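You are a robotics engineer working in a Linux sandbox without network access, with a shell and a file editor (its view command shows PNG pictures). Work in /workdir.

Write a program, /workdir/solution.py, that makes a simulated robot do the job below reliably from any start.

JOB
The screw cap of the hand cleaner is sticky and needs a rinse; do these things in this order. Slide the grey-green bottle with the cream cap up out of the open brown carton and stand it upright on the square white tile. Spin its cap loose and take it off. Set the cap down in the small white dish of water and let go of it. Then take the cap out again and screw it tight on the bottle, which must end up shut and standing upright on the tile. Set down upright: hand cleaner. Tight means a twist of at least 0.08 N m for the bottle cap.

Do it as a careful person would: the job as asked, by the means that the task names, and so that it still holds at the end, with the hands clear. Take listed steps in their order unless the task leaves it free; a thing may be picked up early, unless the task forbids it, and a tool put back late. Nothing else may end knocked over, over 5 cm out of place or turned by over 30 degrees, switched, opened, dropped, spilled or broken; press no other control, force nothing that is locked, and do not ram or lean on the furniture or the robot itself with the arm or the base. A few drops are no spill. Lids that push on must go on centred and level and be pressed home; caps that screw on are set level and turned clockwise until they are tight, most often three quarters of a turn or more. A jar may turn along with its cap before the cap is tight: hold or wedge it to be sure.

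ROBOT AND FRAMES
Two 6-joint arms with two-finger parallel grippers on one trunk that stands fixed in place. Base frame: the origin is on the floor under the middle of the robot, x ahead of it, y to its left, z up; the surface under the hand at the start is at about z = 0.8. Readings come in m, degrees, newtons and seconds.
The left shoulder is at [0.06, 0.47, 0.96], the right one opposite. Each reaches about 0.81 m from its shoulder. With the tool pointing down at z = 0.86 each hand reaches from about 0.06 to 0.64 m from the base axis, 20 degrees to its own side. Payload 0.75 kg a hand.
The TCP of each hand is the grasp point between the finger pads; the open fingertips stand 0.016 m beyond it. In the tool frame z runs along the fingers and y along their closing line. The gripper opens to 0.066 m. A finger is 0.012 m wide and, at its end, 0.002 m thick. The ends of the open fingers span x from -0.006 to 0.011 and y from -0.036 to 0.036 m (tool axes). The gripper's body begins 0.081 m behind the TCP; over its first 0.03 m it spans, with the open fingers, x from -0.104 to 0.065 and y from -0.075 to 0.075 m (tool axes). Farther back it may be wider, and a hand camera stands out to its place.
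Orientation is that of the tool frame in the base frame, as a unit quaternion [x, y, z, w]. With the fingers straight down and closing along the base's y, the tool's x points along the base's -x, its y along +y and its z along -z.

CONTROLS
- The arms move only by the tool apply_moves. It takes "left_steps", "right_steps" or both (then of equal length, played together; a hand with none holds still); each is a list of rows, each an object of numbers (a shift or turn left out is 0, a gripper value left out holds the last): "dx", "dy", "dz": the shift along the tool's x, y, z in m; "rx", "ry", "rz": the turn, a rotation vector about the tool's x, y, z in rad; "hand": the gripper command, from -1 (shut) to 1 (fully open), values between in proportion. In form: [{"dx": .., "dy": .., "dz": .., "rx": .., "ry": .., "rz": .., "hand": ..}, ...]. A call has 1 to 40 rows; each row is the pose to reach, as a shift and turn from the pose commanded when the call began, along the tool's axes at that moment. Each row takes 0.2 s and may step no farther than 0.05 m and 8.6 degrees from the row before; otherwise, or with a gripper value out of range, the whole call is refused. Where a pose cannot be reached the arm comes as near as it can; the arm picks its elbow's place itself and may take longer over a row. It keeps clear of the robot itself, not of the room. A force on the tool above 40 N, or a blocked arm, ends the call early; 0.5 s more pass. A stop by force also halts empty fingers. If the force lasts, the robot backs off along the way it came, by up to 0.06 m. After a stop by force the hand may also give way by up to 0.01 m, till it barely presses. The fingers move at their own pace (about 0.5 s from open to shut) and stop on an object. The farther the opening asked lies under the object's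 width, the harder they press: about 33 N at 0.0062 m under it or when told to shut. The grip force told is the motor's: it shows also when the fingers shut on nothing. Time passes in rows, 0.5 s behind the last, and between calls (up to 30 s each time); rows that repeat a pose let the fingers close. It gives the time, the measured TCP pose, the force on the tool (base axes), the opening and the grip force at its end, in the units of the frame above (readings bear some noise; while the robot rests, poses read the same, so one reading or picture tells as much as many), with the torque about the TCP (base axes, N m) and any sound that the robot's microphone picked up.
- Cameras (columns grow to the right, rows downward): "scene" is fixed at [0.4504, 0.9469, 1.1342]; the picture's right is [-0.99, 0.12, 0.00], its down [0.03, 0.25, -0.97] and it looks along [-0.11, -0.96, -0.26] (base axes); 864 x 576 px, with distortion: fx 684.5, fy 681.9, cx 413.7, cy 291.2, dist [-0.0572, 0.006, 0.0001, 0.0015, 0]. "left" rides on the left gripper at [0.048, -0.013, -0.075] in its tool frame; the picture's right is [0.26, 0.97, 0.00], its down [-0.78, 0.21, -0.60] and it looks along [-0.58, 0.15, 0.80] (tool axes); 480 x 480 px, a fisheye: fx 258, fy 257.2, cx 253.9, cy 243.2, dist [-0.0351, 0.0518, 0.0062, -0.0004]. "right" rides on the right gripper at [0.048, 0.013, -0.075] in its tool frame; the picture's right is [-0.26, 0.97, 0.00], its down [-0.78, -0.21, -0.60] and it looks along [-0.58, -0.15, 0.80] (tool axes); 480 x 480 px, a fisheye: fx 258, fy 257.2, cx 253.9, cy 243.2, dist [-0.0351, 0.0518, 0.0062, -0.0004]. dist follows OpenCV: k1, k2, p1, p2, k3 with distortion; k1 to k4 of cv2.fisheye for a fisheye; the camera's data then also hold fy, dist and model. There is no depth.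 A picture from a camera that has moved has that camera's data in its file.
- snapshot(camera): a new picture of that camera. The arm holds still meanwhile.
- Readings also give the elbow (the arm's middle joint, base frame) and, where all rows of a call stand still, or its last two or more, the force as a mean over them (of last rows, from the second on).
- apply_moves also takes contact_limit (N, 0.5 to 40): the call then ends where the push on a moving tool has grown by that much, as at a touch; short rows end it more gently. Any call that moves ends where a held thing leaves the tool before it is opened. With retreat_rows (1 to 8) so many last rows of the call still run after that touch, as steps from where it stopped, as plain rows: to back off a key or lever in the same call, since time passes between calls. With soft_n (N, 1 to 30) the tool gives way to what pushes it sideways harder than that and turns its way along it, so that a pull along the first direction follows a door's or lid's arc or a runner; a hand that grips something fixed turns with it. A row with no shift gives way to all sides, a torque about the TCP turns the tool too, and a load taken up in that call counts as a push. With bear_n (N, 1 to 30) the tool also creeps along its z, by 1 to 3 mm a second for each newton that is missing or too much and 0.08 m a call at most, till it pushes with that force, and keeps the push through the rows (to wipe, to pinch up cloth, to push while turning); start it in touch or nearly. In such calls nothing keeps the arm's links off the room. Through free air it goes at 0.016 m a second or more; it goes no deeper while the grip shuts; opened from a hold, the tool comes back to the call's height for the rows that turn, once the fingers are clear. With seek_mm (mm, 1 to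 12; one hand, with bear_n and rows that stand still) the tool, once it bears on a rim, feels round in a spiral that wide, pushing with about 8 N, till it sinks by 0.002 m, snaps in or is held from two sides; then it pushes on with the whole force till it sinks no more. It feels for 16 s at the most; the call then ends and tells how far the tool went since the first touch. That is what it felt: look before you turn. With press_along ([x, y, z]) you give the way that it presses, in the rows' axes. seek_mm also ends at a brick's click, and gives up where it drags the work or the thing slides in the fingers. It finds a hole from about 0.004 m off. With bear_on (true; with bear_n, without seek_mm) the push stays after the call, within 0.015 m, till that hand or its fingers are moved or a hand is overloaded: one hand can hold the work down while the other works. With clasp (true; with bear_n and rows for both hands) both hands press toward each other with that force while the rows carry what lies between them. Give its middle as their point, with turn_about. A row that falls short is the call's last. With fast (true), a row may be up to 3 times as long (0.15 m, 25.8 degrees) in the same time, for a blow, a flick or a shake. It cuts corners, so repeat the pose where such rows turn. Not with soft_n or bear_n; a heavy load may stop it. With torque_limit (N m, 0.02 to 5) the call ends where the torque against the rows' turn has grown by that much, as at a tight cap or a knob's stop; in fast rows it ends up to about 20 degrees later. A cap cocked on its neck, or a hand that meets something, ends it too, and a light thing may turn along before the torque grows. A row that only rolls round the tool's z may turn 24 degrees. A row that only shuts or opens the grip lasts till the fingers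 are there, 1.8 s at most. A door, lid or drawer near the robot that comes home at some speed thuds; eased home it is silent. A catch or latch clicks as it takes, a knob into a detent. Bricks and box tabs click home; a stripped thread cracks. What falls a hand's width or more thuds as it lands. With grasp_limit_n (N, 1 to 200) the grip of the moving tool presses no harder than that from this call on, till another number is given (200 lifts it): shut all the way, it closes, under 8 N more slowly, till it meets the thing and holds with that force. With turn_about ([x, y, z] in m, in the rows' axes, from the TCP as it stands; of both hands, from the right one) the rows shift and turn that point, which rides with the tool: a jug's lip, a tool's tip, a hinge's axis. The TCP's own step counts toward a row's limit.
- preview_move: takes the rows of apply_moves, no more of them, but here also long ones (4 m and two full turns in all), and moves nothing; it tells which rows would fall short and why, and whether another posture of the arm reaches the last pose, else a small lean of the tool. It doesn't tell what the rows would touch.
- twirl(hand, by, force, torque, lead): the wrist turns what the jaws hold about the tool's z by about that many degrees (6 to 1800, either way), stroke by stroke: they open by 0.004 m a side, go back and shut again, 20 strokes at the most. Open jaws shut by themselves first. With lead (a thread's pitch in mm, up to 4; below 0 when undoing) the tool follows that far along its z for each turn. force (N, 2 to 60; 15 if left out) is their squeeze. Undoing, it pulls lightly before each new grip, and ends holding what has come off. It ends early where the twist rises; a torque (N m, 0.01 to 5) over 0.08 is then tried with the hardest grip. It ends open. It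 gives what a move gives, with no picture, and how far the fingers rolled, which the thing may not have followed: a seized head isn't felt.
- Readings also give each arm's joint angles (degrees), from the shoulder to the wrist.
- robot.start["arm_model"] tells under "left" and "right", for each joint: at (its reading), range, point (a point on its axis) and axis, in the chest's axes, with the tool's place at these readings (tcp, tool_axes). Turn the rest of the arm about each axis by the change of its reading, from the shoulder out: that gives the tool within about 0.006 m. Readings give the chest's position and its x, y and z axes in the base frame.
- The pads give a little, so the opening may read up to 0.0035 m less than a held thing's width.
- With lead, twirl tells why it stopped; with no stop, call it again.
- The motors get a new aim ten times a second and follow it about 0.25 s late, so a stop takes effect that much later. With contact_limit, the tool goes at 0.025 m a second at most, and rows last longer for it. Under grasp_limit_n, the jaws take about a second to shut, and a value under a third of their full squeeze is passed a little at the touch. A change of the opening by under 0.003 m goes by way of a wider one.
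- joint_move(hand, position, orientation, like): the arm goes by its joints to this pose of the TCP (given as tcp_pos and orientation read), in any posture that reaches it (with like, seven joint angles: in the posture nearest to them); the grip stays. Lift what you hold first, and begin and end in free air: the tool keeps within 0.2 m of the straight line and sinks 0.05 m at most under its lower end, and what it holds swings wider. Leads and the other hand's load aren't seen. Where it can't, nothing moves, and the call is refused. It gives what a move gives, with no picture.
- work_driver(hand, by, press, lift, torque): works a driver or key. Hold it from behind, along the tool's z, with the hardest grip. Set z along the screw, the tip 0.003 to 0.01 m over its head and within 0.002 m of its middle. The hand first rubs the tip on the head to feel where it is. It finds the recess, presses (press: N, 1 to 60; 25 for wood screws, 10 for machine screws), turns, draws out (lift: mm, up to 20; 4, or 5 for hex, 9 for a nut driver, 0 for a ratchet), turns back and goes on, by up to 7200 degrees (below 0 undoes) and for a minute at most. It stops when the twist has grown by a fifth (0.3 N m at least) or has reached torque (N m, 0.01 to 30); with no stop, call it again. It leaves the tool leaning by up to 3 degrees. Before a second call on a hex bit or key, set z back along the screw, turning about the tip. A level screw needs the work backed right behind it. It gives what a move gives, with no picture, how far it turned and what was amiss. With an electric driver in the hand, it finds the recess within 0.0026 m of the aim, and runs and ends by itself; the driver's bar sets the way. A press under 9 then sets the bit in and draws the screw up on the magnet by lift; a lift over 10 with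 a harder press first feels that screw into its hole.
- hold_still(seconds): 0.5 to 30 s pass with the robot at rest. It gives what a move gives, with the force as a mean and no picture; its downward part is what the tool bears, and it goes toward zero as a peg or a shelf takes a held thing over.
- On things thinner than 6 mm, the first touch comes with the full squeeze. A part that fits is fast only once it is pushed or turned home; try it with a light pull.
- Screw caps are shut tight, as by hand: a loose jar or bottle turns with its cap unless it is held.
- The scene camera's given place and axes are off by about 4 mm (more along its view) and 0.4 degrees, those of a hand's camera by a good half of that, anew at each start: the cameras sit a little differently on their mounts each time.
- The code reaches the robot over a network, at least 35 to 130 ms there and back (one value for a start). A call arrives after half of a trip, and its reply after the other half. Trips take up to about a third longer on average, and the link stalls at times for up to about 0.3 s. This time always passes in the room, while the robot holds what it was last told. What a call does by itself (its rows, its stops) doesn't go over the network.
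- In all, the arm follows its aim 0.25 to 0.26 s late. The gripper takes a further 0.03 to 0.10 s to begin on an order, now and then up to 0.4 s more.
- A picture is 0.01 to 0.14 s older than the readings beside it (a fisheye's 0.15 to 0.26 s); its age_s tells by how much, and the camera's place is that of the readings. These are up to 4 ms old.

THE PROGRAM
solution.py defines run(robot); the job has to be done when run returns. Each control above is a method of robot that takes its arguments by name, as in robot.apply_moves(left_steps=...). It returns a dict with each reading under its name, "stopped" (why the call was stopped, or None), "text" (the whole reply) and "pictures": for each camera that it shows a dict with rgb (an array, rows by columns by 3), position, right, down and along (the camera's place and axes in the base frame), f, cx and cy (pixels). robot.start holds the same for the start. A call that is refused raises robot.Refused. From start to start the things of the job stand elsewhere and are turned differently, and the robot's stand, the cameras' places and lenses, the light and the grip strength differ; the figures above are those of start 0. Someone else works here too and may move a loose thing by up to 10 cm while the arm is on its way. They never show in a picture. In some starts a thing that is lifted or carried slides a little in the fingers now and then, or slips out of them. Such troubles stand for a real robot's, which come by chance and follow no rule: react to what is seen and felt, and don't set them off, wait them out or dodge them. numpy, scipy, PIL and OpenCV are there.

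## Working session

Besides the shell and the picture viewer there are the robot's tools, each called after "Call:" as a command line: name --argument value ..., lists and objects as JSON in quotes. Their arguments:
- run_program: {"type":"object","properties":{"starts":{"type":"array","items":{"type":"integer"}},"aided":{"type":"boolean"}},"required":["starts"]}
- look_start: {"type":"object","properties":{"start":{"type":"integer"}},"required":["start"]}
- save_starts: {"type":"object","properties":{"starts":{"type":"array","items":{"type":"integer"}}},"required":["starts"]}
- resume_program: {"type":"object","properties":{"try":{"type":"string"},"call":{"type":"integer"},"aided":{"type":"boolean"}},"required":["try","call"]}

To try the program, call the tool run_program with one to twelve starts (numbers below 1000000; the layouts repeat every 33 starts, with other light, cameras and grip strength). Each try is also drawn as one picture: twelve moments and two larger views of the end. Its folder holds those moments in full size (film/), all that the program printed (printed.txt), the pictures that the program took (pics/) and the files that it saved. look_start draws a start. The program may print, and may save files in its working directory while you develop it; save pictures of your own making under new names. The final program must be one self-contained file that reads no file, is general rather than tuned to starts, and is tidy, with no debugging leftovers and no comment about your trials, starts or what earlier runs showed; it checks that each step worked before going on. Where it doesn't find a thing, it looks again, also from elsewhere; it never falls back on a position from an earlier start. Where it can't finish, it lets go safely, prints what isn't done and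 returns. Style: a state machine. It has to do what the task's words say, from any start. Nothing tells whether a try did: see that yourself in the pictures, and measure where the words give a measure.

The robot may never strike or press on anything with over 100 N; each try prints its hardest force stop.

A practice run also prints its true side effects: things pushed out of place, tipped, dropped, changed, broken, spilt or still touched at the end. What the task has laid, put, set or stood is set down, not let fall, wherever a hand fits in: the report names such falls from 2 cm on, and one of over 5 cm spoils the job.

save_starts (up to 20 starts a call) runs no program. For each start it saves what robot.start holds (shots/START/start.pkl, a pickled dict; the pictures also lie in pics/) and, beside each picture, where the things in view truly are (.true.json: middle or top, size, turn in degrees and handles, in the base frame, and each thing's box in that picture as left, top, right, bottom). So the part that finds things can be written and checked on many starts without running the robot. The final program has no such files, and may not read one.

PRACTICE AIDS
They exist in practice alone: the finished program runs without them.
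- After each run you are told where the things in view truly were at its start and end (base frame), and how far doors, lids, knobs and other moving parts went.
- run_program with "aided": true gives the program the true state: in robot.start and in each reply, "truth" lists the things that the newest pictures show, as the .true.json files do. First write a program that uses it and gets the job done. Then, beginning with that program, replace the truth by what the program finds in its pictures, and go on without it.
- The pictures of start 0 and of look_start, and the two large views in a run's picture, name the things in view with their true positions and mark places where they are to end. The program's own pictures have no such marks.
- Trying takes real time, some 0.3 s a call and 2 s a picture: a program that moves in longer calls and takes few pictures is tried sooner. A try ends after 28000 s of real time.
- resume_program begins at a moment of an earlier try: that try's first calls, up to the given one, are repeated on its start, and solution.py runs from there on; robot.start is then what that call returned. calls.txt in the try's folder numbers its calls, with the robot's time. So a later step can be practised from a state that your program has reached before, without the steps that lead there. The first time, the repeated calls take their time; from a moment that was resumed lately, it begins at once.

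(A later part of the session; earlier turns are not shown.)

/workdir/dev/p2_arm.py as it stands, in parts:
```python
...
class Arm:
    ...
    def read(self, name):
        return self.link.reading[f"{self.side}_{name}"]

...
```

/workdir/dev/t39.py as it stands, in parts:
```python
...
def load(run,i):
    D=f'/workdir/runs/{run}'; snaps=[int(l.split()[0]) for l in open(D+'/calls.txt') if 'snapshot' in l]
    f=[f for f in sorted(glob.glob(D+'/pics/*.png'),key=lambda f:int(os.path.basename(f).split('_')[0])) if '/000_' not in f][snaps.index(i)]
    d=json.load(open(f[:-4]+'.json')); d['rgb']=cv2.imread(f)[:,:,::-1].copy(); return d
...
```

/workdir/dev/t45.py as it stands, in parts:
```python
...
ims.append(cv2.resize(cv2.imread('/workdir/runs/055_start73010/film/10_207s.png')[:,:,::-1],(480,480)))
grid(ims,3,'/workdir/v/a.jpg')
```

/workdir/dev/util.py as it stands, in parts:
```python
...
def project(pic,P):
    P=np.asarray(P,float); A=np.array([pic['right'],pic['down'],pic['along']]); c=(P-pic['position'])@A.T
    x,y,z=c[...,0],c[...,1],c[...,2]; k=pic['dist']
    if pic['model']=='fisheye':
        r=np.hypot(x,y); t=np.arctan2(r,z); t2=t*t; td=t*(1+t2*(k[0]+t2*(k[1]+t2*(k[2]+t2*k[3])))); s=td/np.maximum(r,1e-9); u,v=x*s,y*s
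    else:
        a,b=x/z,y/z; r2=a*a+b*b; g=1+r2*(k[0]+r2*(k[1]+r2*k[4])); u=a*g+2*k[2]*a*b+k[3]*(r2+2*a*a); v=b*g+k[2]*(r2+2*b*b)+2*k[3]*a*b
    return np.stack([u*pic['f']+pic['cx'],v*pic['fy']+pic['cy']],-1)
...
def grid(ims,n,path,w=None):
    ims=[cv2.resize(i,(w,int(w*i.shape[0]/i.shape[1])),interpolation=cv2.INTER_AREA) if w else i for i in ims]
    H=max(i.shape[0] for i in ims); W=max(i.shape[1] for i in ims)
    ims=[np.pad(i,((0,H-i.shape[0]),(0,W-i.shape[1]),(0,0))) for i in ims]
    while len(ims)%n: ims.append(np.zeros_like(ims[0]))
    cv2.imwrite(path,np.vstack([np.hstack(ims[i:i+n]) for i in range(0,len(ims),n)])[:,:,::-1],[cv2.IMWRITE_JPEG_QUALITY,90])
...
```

Call:
run_program --starts '[84000,84001,84002,84003,84004,84005,84006,84007,84008,84009,84010]'

```text
start 84000: the program ran to its end; ended at 450 s after 258 calls; force stops 0; side effects: none; picture: runs/061_start84000/film.png
truly, at the start (base frame, m): hand cleaner bottle middle [0.495, -0.062, 0.869], turned 66.0 degrees; baking tile top [0.484, 0.129, 0.805], turned 86.0 degrees; bottle cap middle [0.495, -0.062, 0.936], turned 66.0 degrees; mixing dish top [0.404, 0.281, 0.804], turned 8.0 degrees; open carton middle [0.5, -0.07, 0.842], turned 90.0 degrees; mixing dish middle [0.404, 0.281, 0.813], turned 8.0 degrees; baking tile middle [0.484, 0.129, 0.803], turned 86.0 degrees; clay mould pack middle [0.724, -0.192, 0.824], turned -43.0 degrees
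truly, at the end (base frame, m): hand cleaner bottle middle [0.483, 0.142, 0.871], turned -53.0 degrees; baking tile top [0.484, 0.129, 0.805], turned 86.0 degrees; bottle cap middle [0.483, 0.142, 0.938], turned 64.0 degrees; mixing dish top [0.404, 0.281, 0.804], turned 8.0 degrees; mixing dish middle [0.404, 0.281, 0.813], turned 8.0 degrees; open carton middle [0.5, -0.07, 0.842], turned 90.0 degrees; baking tile middle [0.484, 0.129, 0.803], turned 86.0 degrees
Setback: the bottle slipped out of the fingers.
The cap is rinsed and tight, and the bottle stands on the tile.

start 84001: the program ran to its end; ended at 429 s after 247 calls; force stops 0; side effects: none; picture: runs/061_start84001/film.png
truly, at the start (base frame, m): hand cleaner bottle middle [0.495, -0.062, 0.869], turned 66.0 degrees; baking tile top [0.54, 0.121, 0.805], turned 117.0 degrees; bottle cap middle [0.495, -0.062, 0.936], turned 66.0 degrees; mixing dish top [0.531, 0.298, 0.804], turned 162.0 degrees; open carton middle [0.5, -0.07, 0.842], turned 90.0 degrees; mixing dish middle [0.531, 0.298, 0.813], turned 162.0 degrees; baking tile middle [0.54, 0.121, 0.803], turned 117.0 degrees; top left small parts cabinet drawer middle [0.65, 0.43, 1.048], slid to 0.0 (shut 0.0, open 0.125); second left small parts cabinet drawer middle [0.65, 0.43, 0.975], slid to 0.0 (shut 0.0, open 0.125); marbled clay charm middle [0.649, 0.43, 0.96], turned 180.0 degrees; third left small parts cabinet drawer middle [0.65, 0.43, 0.902], slid to 0.0 (shut 0.0, open 0.125); marbled clay charm middle [0.649, 0.43, 0.887], turned 140.0 degrees
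truly, at the end (base frame, m): hand cleaner bottle middle [0.508, 0.137, 0.871], turned -44.0 degrees; baking tile top [0.54, 0.121, 0.805], turned 117.0 degrees; bottle cap middle [0.508, 0.137, 0.938], turned 17.0 degrees; mixing dish top [0.531, 0.298, 0.804], turned 163.0 degrees; top left small parts cabinet drawer middle [0.65, 0.43, 1.048], slid to 0.0 (shut 0.0, open 0.125); second left small parts cabinet drawer middle [0.65, 0.43, 0.975], slid to 0.0 (shut 0.0, open 0.125); marbled clay charm middle [0.649, 0.43, 0.96], turned 180.0 degrees; mixing dish middle [0.531, 0.298, 0.813], turned 163.0 degrees; open carton middle [0.5, -0.07, 0.842], turned 90.0 degrees; third left small parts cabinet drawer middle [0.65, 0.43, 0.902], slid to 0.0 (shut 0.0, open 0.125); marbled clay charm middle [0.649, 0.43, 0.887], turned 140.0 degrees
truly, parts that move: top left small parts cabinet drawer slides from 0 (shut) to 125 (open) mm: 0 at the start, 0 to 0 on the way, 0 at the end; second left small parts cabinet drawer slides from 0 (shut) to 125 (open) mm: 0 at the start, 0 to 0 on the way, 0 at the end; third left small parts cabinet drawer slides from 0 (shut) to 125 (open) mm: 0 at the start, 0 to 0 on the way, 0 at the end
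Setback: the arm was stopped (stopped in row 5 (left hand): the held thing left the tool; the commanded pose is now the measured one).
The cap is rinsed and tight, and the bottle stands on the tile.

start 84002: the program ran to its end; ended at 467 s after 261 calls; force stops 0; side effects: none; picture: runs/061_start84002/film.png
truly, at the start (base frame, m): hand cleaner bottle middle [0.495, -0.062, 0.869], turned 66.0 degrees; baking tile top [0.367, 0.13, 0.805], turned -16.0 degrees; bottle cap middle [0.495, -0.062, 0.936], turned 66.0 degrees; mixing dish top [0.476, 0.313, 0.804], turned 122.0 degrees; baking tile middle [0.367, 0.13, 0.803], turned -16.0 degrees; open carton middle [0.5, -0.07, 0.842], turned 90.0 degrees; mixing dish middle [0.476, 0.313, 0.813], turned 122.0 degrees; top left small parts cabinet drawer middle [0.65, 0.43, 1.048], slid to 0.0 (shut 0.0, open 0.125); second left small parts cabinet drawer middle [0.65, 0.43, 0.975], slid to 0.0 (shut 0.0, open 0.125); marbled clay charm middle [0.649, 0.43, 0.96], turned 180.0 degrees
truly, at the end (base frame, m): hand cleaner bottle middle [0.365, 0.125, 0.871], turned -65.0 degrees; baking tile top [0.367, 0.13, 0.805], turned -16.0 degrees; bottle cap middle [0.365, 0.125, 0.938], turned 99.0 degrees; mixing dish top [0.476, 0.313, 0.804], turned 123.0 degrees; top left small parts cabinet drawer middle [0.65, 0.43, 1.048], slid to 0.0 (shut 0.0, open 0.125); mixing dish middle [0.476, 0.313, 0.813], turned 123.0 degrees; second left small parts cabinet drawer middle [0.65, 0.43, 0.975], slid to 0.0 (shut 0.0, open 0.125); marbled clay charm middle [0.649, 0.43, 0.96], turned 180.0 degrees; baking tile middle [0.367, 0.13, 0.803], turned -16.0 degrees; open carton middle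 [0.5, -0.07, 0.842], turned 90.0 degrees; third left small parts cabinet drawer middle [0.65, 0.43, 0.902], slid to 0.0 (shut 0.0, open 0.125); marbled clay charm middle [0.649, 0.43, 0.887], turned 140.0 degrees
truly, parts that move: top left small parts cabinet drawer slides from 0 (shut) to 125 (open) mm: 0 at the start, 0 to 0 on the way, 0 at the end; second left small parts cabinet drawer slides from 0 (shut) to 125 (open) mm: 0 at the start, 0 to 0 on the way, 0 at the end; third left small parts cabinet drawer slides from 0 (shut) to 125 (open) mm: 0 at the start, 0 to 0 on the way, 0 at the end
The cap is rinsed and tight, and the bottle stands on the tile.

start 84003: the program ran to its end; ended at 443 s after 261 calls; force stops 0; side effects: none; picture: runs/061_start84003/film.png
truly, at the start (base frame, m): hand cleaner bottle middle [0.495, -0.112, 0.869], turned 66.0 degrees; baking tile top [0.498, 0.053, 0.805], turned -179.0 degrees; bottle cap middle [0.495, -0.112, 0.936], turned 66.0 degrees; mixing dish top [0.48, 0.219, 0.804], turned 14.0 degrees; open carton middle [0.5, -0.12, 0.842], turned 90.0 degrees; baking tile middle [0.498, 0.053, 0.803], turned -179.0 degrees; mixing dish middle [0.48, 0.219, 0.813], turned 14.0 degrees
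truly, at the end (base frame, m): hand cleaner bottle middle [0.494, 0.052, 0.871], turned -103.0 degrees; baking tile top [0.498, 0.053, 0.805], turned -179.0 degrees; bottle cap middle [0.494, 0.052, 0.938], turned -70.0 degrees; mixing dish top [0.48, 0.219, 0.804], turned 14.0 degrees; mixing dish middle [0.48, 0.219, 0.813], turned 14.0 degrees; open carton middle [0.5, -0.12, 0.842], turned 90.0 degrees
The cap is rinsed and tight, and the bottle stands on the tile.

start 84004: the program ran to its end; ended at 667 s after 408 calls; force stops 0; side effects: none; picture: runs/061_start84004/film.png
truly, at the start (base frame, m): hand cleaner bottle middle [0.495, -0.062, 0.869], turned 66.0 degrees; baking tile top [0.494, 0.103, 0.805], turned 171.0 degrees; bottle cap middle [0.495, -0.062, 0.936], turned 66.0 degrees; mixing dish top [0.495, 0.41, 0.804], turned 8.0 degrees; baking tile middle [0.494, 0.103, 0.803], turned 171.0 degrees; open carton middle [0.5, -0.07, 0.842], turned 90.0 degrees; mixing dish middle [0.495, 0.41, 0.813], turned 8.0 degrees; top left small parts cabinet drawer middle [0.65, 0.43, 1.048], slid to 0.0 (shut 0.0, open 0.125); second left small parts cabinet drawer middle [0.65, 0.43, 0.975], slid to 0.0 (shut 0.0, open 0.125)
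truly, at the end (base frame, m): hand cleaner bottle middle [0.492, 0.1, 0.871], turned -146.0 degrees; baking tile top [0.494, 0.103, 0.805], turned 171.0 degrees; bottle cap middle [0.492, 0.1, 0.938], turned -30.0 degrees; mixing dish top [0.496, 0.409, 0.804], turned 7.0 degrees; top left small parts cabinet drawer middle [0.65, 0.43, 1.048], slid to 0.0 (shut 0.0, open 0.125); second left small parts cabinet drawer middle [0.65, 0.43, 0.975], slid to 0.0 (shut 0.0, open 0.125); mixing dish middle [0.496, 0.409, 0.813], turned 7.0 degrees; open carton middle [0.5, -0.07, 0.842], turned 90.0 degrees; second second small parts cabinet drawer middle [0.65, 0.527, 0.975], slid to 0.0 (shut 0.0, open 0.125); third left small parts cabinet drawer middle [0.65, 0.43, 0.902], slid to 0.0 (shut 0.0, open 0.125)
truly, parts that move: top left small parts cabinet drawer slides from 0 (shut) to 125 (open) mm: 0 at the start, 0 to 0 on the way, 0 at the end; second left small parts cabinet drawer slides from 0 (shut) to 125 (open) mm: 0 at the start, 0 to 0 on the way, 0 at the end; second second small parts cabinet drawer slides from 0 (shut) to 125 (open) mm: 0 at the start, 0 to 0 on the way, 0 at the end; third left small parts cabinet drawer slides from 0 (shut) to 125 (open) mm: 0 at the start, 0 to 0 on the way, 0 at the end; third second small parts cabinet drawer slides from 0 (shut) to 125 (open) mm: 0 at the start, 0 to 0 on the way, 0 at the end; bottom left small parts cabinet drawer slides from 0 (shut) to 125 (open) mm: 0 at the start, 0 to 0 on the way, 0 at the end; bottom second small parts cabinet drawer slides from 0 (shut) to 125 (open) mm: 0 at the start, 0 to 0 on the way, 0 at the end; third third small parts cabinet drawer slides from 0 (shut) to 125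 (open) mm: 0 at the start, 0 to 0 on the way, 0 at the end
Setback: the bottle slipped out of the fingers.
The cap is rinsed and tight, and the bottle stands on the tile.

start 84005: the program ran to its end; ended at 456 s after 263 calls; force stops 0; side effects: none; picture: runs/061_start84005/film.png
truly, at the start (base frame, m): hand cleaner bottle middle [0.495, -0.062, 0.869], turned 66.0 degrees; baking tile top [0.465, 0.123, 0.805], turned -87.0 degrees; bottle cap middle [0.495, -0.062, 0.936], turned 66.0 degrees; mixing dish top [0.465, 0.415, 0.804], turned 44.0 degrees; open carton middle [0.5, -0.07, 0.842], turned 90.0 degrees; baking tile middle [0.465, 0.123, 0.803], turned -87.0 degrees; mixing dish middle [0.465, 0.415, 0.813], turned 44.0 degrees
truly, at the end (base frame, m): hand cleaner bottle middle [0.439, 0.15, 0.871], turned -146.0 degrees; baking tile top [0.465, 0.123, 0.805], turned -87.0 degrees; bottle cap middle [0.439, 0.15, 0.938], turned -115.0 degrees; mixing dish top [0.464, 0.416, 0.804], turned 44.0 degrees; mixing dish middle [0.464, 0.416, 0.813], turned 44.0 degrees; open carton middle [0.5, -0.07, 0.842], turned 90.0 degrees; baking tile middle [0.465, 0.123, 0.803], turned -87.0 degrees
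The cap is rinsed and tight, and the bottle stands on the tile.

start 84006: the program ran to its end; ended at 505 s after 303 calls; force stops 0; side effects: none; picture: runs/061_start84006/film.png
truly, at the start (base frame, m): hand cleaner bottle middle [0.545, -0.062, 0.869], turned 66.0 degrees; baking tile top [0.576, 0.106, 0.805], turned 176.0 degrees; bottle cap middle [0.545, -0.062, 0.936], turned 66.0 degrees; mixing dish top [0.407, 0.275, 0.804], turned 93.0 degrees; mixing dish middle [0.407, 0.275, 0.813], turned 93.0 degrees; open carton middle [0.55, -0.07, 0.842], turned 90.0 degrees; baking tile middle [0.576, 0.106, 0.803], turned 176.0 degrees
truly, at the end (base frame, m): hand cleaner bottle middle [0.573, 0.107, 0.871], turned -68.0 degrees; baking tile top [0.576, 0.106, 0.805], turned 176.0 degrees; bottle cap middle [0.573, 0.107, 0.938], turned -39.0 degrees; mixing dish top [0.401, 0.276, 0.804], turned 97.0 degrees; mixing dish middle [0.401, 0.276, 0.813], turned 97.0 degrees; open carton middle [0.55, -0.07, 0.842], turned 90.0 degrees
The cap is rinsed and tight, and the bottle stands on the tile.

start 84007: the program ran to its end; ended at 446 s after 252 calls; force stops 0; side effects: none; picture: runs/061_start84007/film.png
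truly, at the start (base frame, m): hand cleaner bottle middle [0.545, -0.112, 0.869], turned 66.0 degrees; baking tile top [0.485, 0.046, 0.805], turned 175.0 degrees; bottle cap middle [0.545, -0.112, 0.936], turned 66.0 degrees; mixing dish top [0.595, 0.235, 0.804], turned -114.0 degrees; baking tile middle [0.485, 0.046, 0.803], turned 175.0 degrees; open carton middle [0.55, -0.12, 0.842], turned 90.0 degrees; mixing dish middle [0.595, 0.235, 0.813], turned -114.0 degrees
truly, at the end (base frame, m): hand cleaner bottle middle [0.485, 0.046, 0.871], turned -67.0 degrees; baking tile top [0.485, 0.046, 0.805], turned 175.0 degrees; bottle cap middle [0.485, 0.046, 0.938], turned 68.0 degrees; mixing dish top [0.595, 0.235, 0.804], turned -114.0 degrees; open carton middle [0.55, -0.12, 0.842], turned 90.0 degrees; mixing dish middle [0.595, 0.235, 0.813], turned -114.0 degrees
The cap is rinsed and tight, and the bottle stands on the tile.

start 84008: the program ran to its end; ended at 445 s after 249 calls; force stops 0; side effects: none; picture: runs/061_start84008/film.png
truly, at the start (base frame, m): hand cleaner bottle middle [0.545, -0.062, 0.869], turned 66.0 degrees; baking tile top [0.503, 0.116, 0.805], turned -103.0 degrees; bottle cap middle [0.545, -0.062, 0.936], turned 66.0 degrees; mixing dish top [0.508, 0.254, 0.804], turned 0.0 degrees; mixing dish middle [0.508, 0.254, 0.813], turned 0.0 degrees; baking tile middle [0.503, 0.116, 0.803], turned -103.0 degrees; open carton middle [0.55, -0.07, 0.842], turned 90.0 degrees
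truly, at the end (base frame, m): hand cleaner bottle middle [0.481, 0.138, 0.871], turned -48.0 degrees; baking tile top [0.503, 0.116, 0.805], turned -103.0 degrees; bottle cap middle [0.481, 0.138, 0.938], turned -7.0 degrees; mixing dish top [0.513, 0.253, 0.804], turned 0.0 degrees; mixing dish middle [0.513, 0.253, 0.813], turned 0.0 degrees; open carton middle [0.55, -0.07, 0.842], turned 90.0 degrees
The cap is rinsed and tight, and the bottle stands on the tile.

start 84009: the program ran to its end; ended at 551 s after 330 calls; force stops 0; side effects: none; picture: runs/061_start84009/film.png
truly, at the start (base frame, m): hand cleaner bottle middle [0.495, -0.062, 0.869], turned 66.0 degrees; baking tile top [0.516, 0.171, 0.805], turned -6.0 degrees; bottle cap middle [0.495, -0.062, 0.936], turned 66.0 degrees; mixing dish top [0.423, 0.373, 0.804], turned 50.0 degrees; open carton middle [0.5, -0.07, 0.842], turned 90.0 degrees; baking tile middle [0.516, 0.171, 0.803], turned -6.0 degrees; mixing dish middle [0.423, 0.373, 0.813], turned 50.0 degrees
truly, at the end (base frame, m): hand cleaner bottle middle [0.519, 0.177, 0.871], turned -96.0 degrees; baking tile top [0.516, 0.171, 0.805], turned -6.0 degrees; bottle cap middle [0.519, 0.177, 0.938], turned 8.0 degrees; mixing dish top [0.423, 0.373, 0.804], turned 50.0 degrees; mixing dish middle [0.423, 0.373, 0.813], turned 50.0 degrees; open carton middle [0.5, -0.07, 0.842], turned 90.0 degrees; baking tile middle [0.516, 0.171, 0.803], turned -6.0 degrees
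The cap is rinsed and tight, and the bottle stands on the tile.

start 84010: the program ran to its end; ended at 413 s after 231 calls; force stops 0; side effects: none; picture: runs/061_start84010/film.png
truly, at the start (base frame, m): hand cleaner bottle middle [0.495, -0.012, 0.869], turned 66.0 degrees; baking tile top [0.403, 0.193, 0.805], turned 179.0 degrees; bottle cap middle [0.495, -0.012, 0.936], turned 66.0 degrees; mixing dish top [0.521, 0.344, 0.804], turned 76.0 degrees; open carton middle [0.5, -0.02, 0.842], turned 90.0 degrees; baking tile middle [0.403, 0.193, 0.803], turned 179.0 degrees; mixing dish middle [0.521, 0.344, 0.813], turned 76.0 degrees
truly, at the end (base frame, m): hand cleaner bottle middle [0.401, 0.185, 0.871], turned -37.0 degrees; baking tile top [0.403, 0.193, 0.805], turned 178.0 degrees; bottle cap middle [0.401, 0.185, 0.938], turned 69.0 degrees; mixing dish top [0.521, 0.344, 0.804], turned 76.0 degrees; baking tile middle [0.403, 0.193, 0.803], turned 178.0 degrees; mixing dish middle [0.521, 0.344, 0.813], turned 76.0 degrees; open carton middle [0.5, -0.02, 0.842], turned 90.0 degrees
The cap is rinsed and tight, and the bottle stands on the tile.
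```

```bash
cd /workdir/dev; cat > chk.py <<'E'
import sys,glob,json,os,cv2,numpy as np
from util import grid
ims=[]
for D in sorted(glob.glob(f'/workdir/runs/{sys.argv[1]}_start*')):
    fs=sorted(glob.glob(D+'/pics/*_left.png'),key=lambda f:int(os.path.basename(f).split('_')[0]))
    low=[f for f in fs if json.load(open(f[:-4]+'.json'))['position'][2]<0.99]
    a=cv2.imread(low[min(3,len(low)-1)])[60:360,100:400,::-1] if low else np.zeros((300,300,3),np.uint8)
    b=cv2.imread(sorted(glob.glob(D+'/film/*.png'))[-1])[:,:,::-1]
    b=cv2.resize(b,(300*b.shape[1]//b.shape[0],300))[:,:450]; b=np.pad(b,((0,0),(0,450-b.shape[1]),(0,0)))
    im=np.hstack([a,b]); im=cv2.resize(im,(600,240)); cv2.putText(im,D[-5:],(5,20),0,0.6,(0,255,0),2); ims.append(im)
grid(ims,3,'/workdir/v/a.jpg')
E
python chk.py 061; awk '{printf "%s", substr($4,1,1)}' ../runs/061_start84004/calls.txt | fold -w 100
```

```text
aassasaaasaasaasaasaaasaaassaaaaaaaassasaaasaasaasaaasaaasaaasaasaasaaaaasaaaasaaaaasaaaaasaaaaasaas
aaaasaaaasaaaaaasasaasaasasaaaasaaasaasaaasaaasasasaaaaaasaasaaaasaaasaaasaaasasaaasaaasasaaasaasaaa
saaasaaasaaasaaasasaaasaaasaaasaaasasaaaaaasaaasasaaasaassaaaaaasaaaaasaaaaasaaaaasaaaaasaaaaaasaasa
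aaaasasaaaaasaaaaaasaaaaaasaasaaaaasaaaaaaassasaaasaasaasaaaasaaaasaaasaaaaassasaaasaasaasaaasaaasaa
aaaaaaas
```

View /workdir/v/a.jpg

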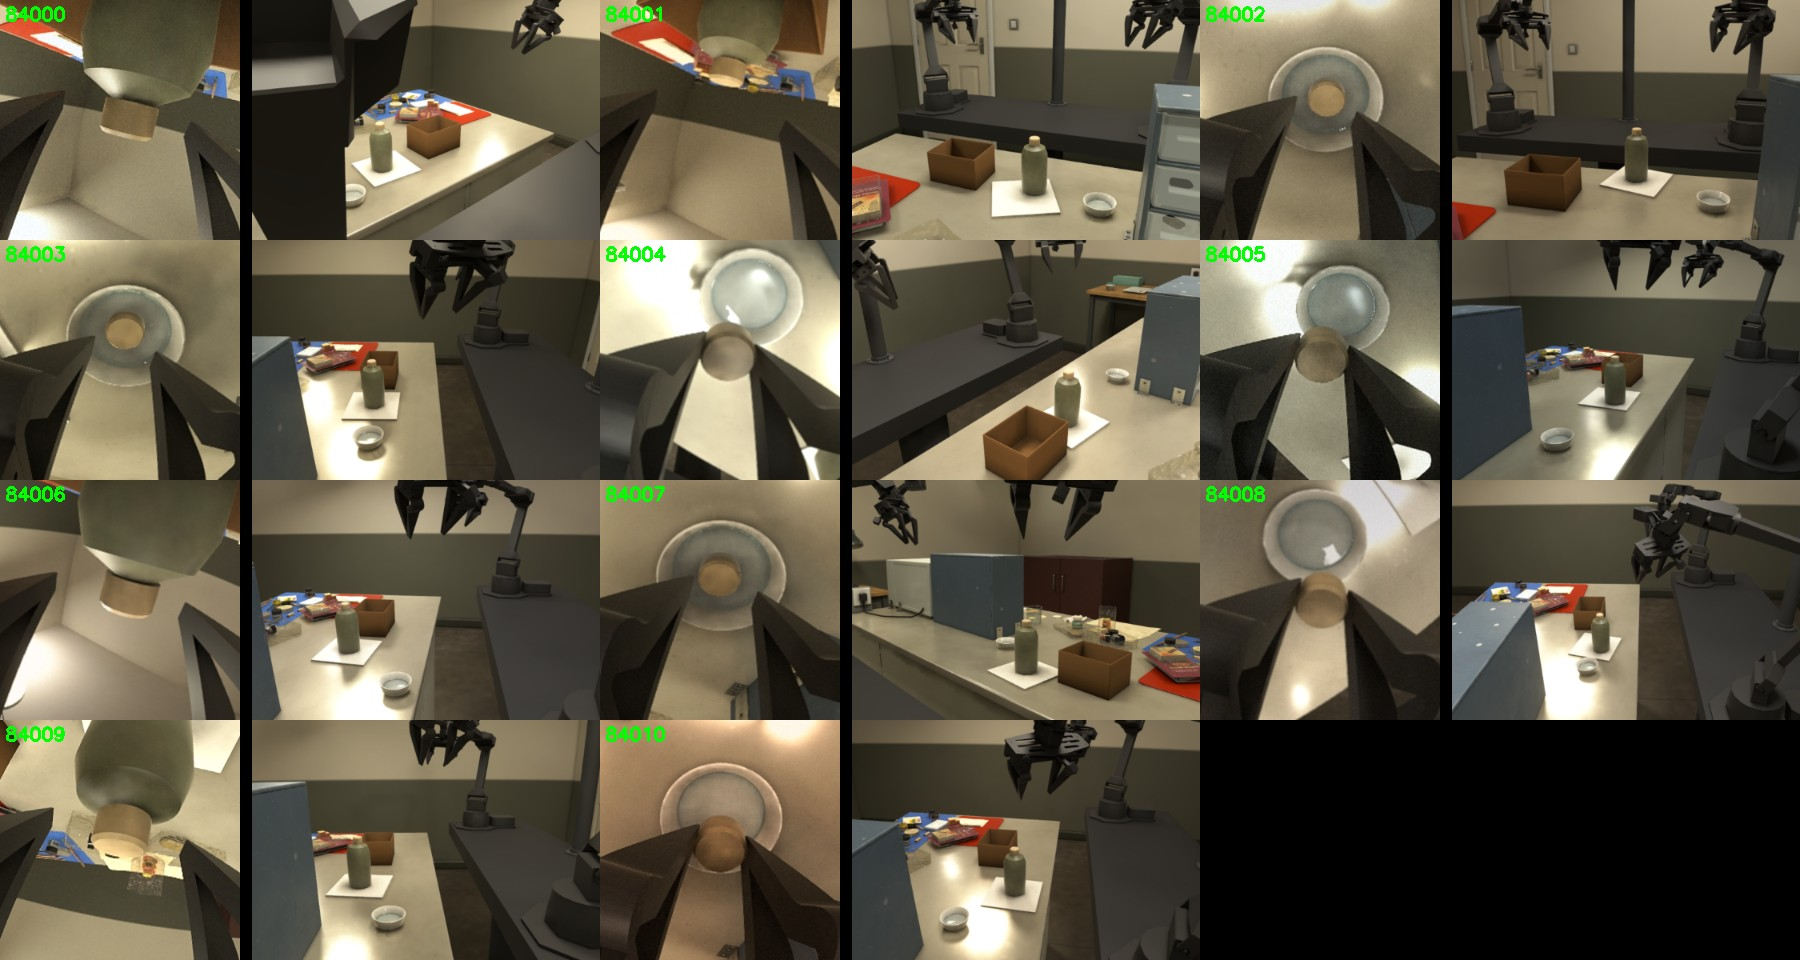

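View /workdir/runs/061_start84004/film.png

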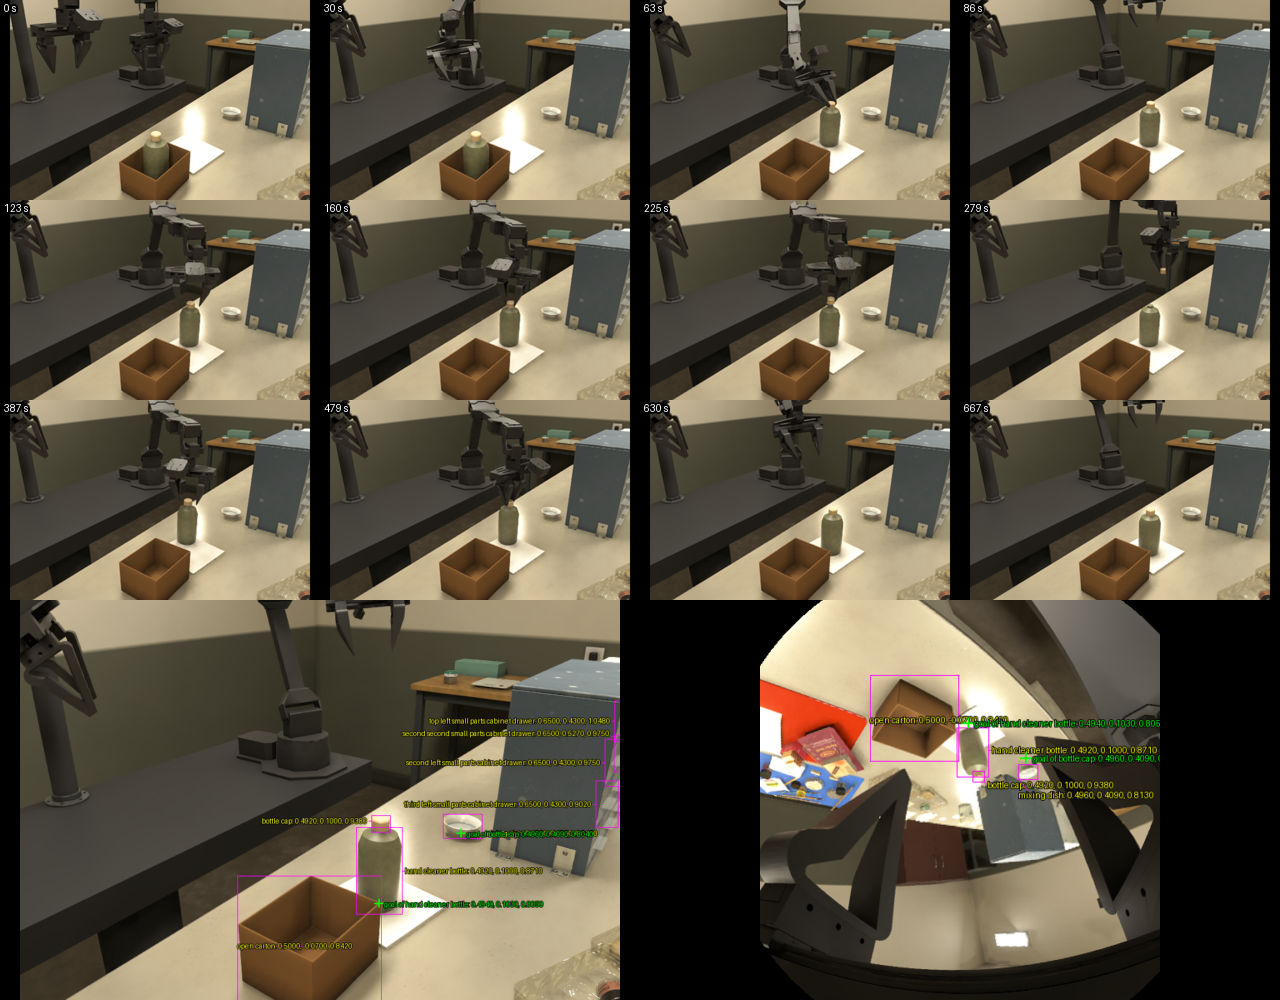

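```bash
cd /workdir/dev; sed -i "s/low=\[f for f in fs if json.load(open(f\[:-4\]+'.json'))\['position'\]\[2\]<0.99\]/low=[f for f in fs for d in [json.load(open(f[:-4]+'.json'))] if d['position'][2]<0.99 and d['along'][2]<-0.5]/" chk.py; python - <<'E'
s=open('chk.py').read()
s=s.replace("    im=np.hstack([a,b]); im=cv2.resize(im,(600,240));","    im=np.ascontiguousarray(a);").replace("grid(ims,3,","grid(ims,6,")
open('chk2.py','w').write(s)
E
python chk2.py 061; for d in ../runs/0{28,29,30,31,36,37,38,40,41,42,43,45,56,60}_start*; do [ -f $d/out.txt ] && awk -v n=$(basename $d) '/== /{s=$3; if(s=="tighten")t=1} /!! /{m=$0} /SETBACK/&&(/slipped/||/arm was stopped/){print n,s,(t?"wet":"dry"),$1,substr(m,1,90)}' $d/out.txt | head -3; done; for s in 84000 84001; do awk '{printf "%s", substr($4,1,1)}' ../runs/061_start$s/calls.txt | cut -c1-70; echo; done
```

```text
028_start100 lift_bottle dry [19] 
028_start100 lift_bottle dry [42] 
028_start20053 lift_bottle dry [18] [18]   !! stopped in row 9 (right hand): the held thing left the tool; the commanded pose 
028_start330030 lift_bottle dry [18] [18]   !! stopped in row 8 (right hand): the held thing left the tool; the commanded pose 
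028_start5002 spin_down dry [195] [195]   !! left hand out of reach, approached as far as the arm can: row 3 (row 3: joint 6
029_start14 fetch_cap dry [154] [154]   !! stopped in row 4 (left hand): the force on the tool passed its limit at 40 N (t
029_start5002 stand_bottle dry [31] [31]   !! heard: thud | stopped in row 7 (left hand): the held thing left the tool; the co
030_start40101 lift_bottle dry [20] [20]   !! stopped in row 9 (left hand): the held thing left the tool; the commanded pose i
031_start26 exp dry [5] 
037_start51006 lift_bottle dry [20] [20]   !! heard: thud
037_start51006 seat_cap dry [201] [201]   !! stopped in row 6 (left hand): the force on the tool passed its limit at 40 N (t
037_start51006 seat_cap dry [226] [226]   !! stopped in row 6 (left hand): the force on the tool passed its limit at 40 N (t
038_start51006 lift_bottle dry [17] [17]   !! stopped in row 9 (left hand): the held thing left the tool; the commanded pose i
040_start51006 stand_bottle wet [297] 
043_start29 lift_bottle dry [22] [22]   !! stopped in row 10 (left hand): the held thing left the tool; the commanded pose 
060_start73039 lift_bottle dry [24] [24]   !! stopped in row 9 (left hand): the held thing left the tool; the commanded pose i
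060_start73039 stand_bottle wet [341] [341]   !! heard: thud
aasaasaasaasaaaasaasaaaaaaasaasaasaasaaaasaaaasaaasaaasasaaaaaaaasaasa

aasaasaasaasaaaasaaaaasaasasasaaaasaaasaasassaaaaaaaasaasaasaasasaasaa
```

View /workdir/v/a.jpg

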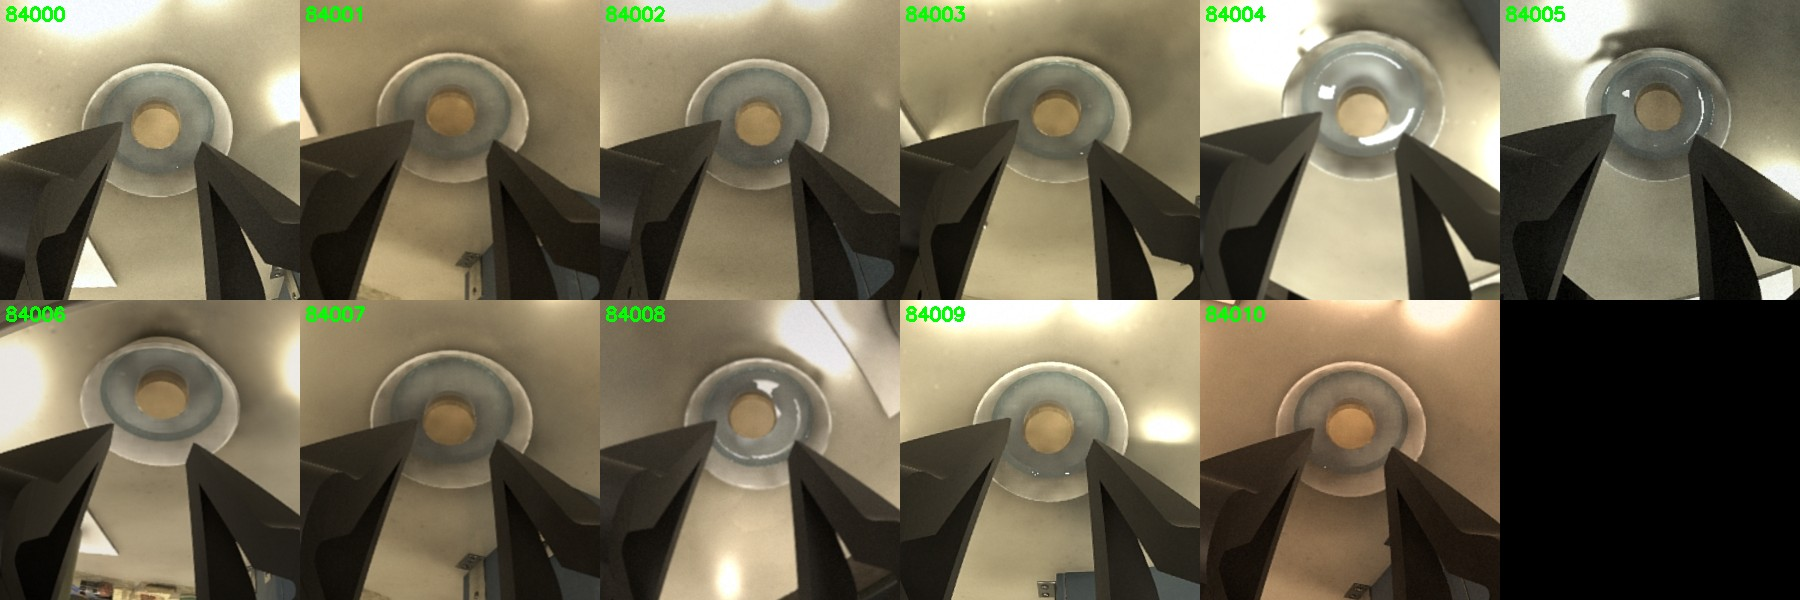

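```bash
cd /workdir; cmp solution.py dev/final_v14.py && echo same
```

```text
same
```

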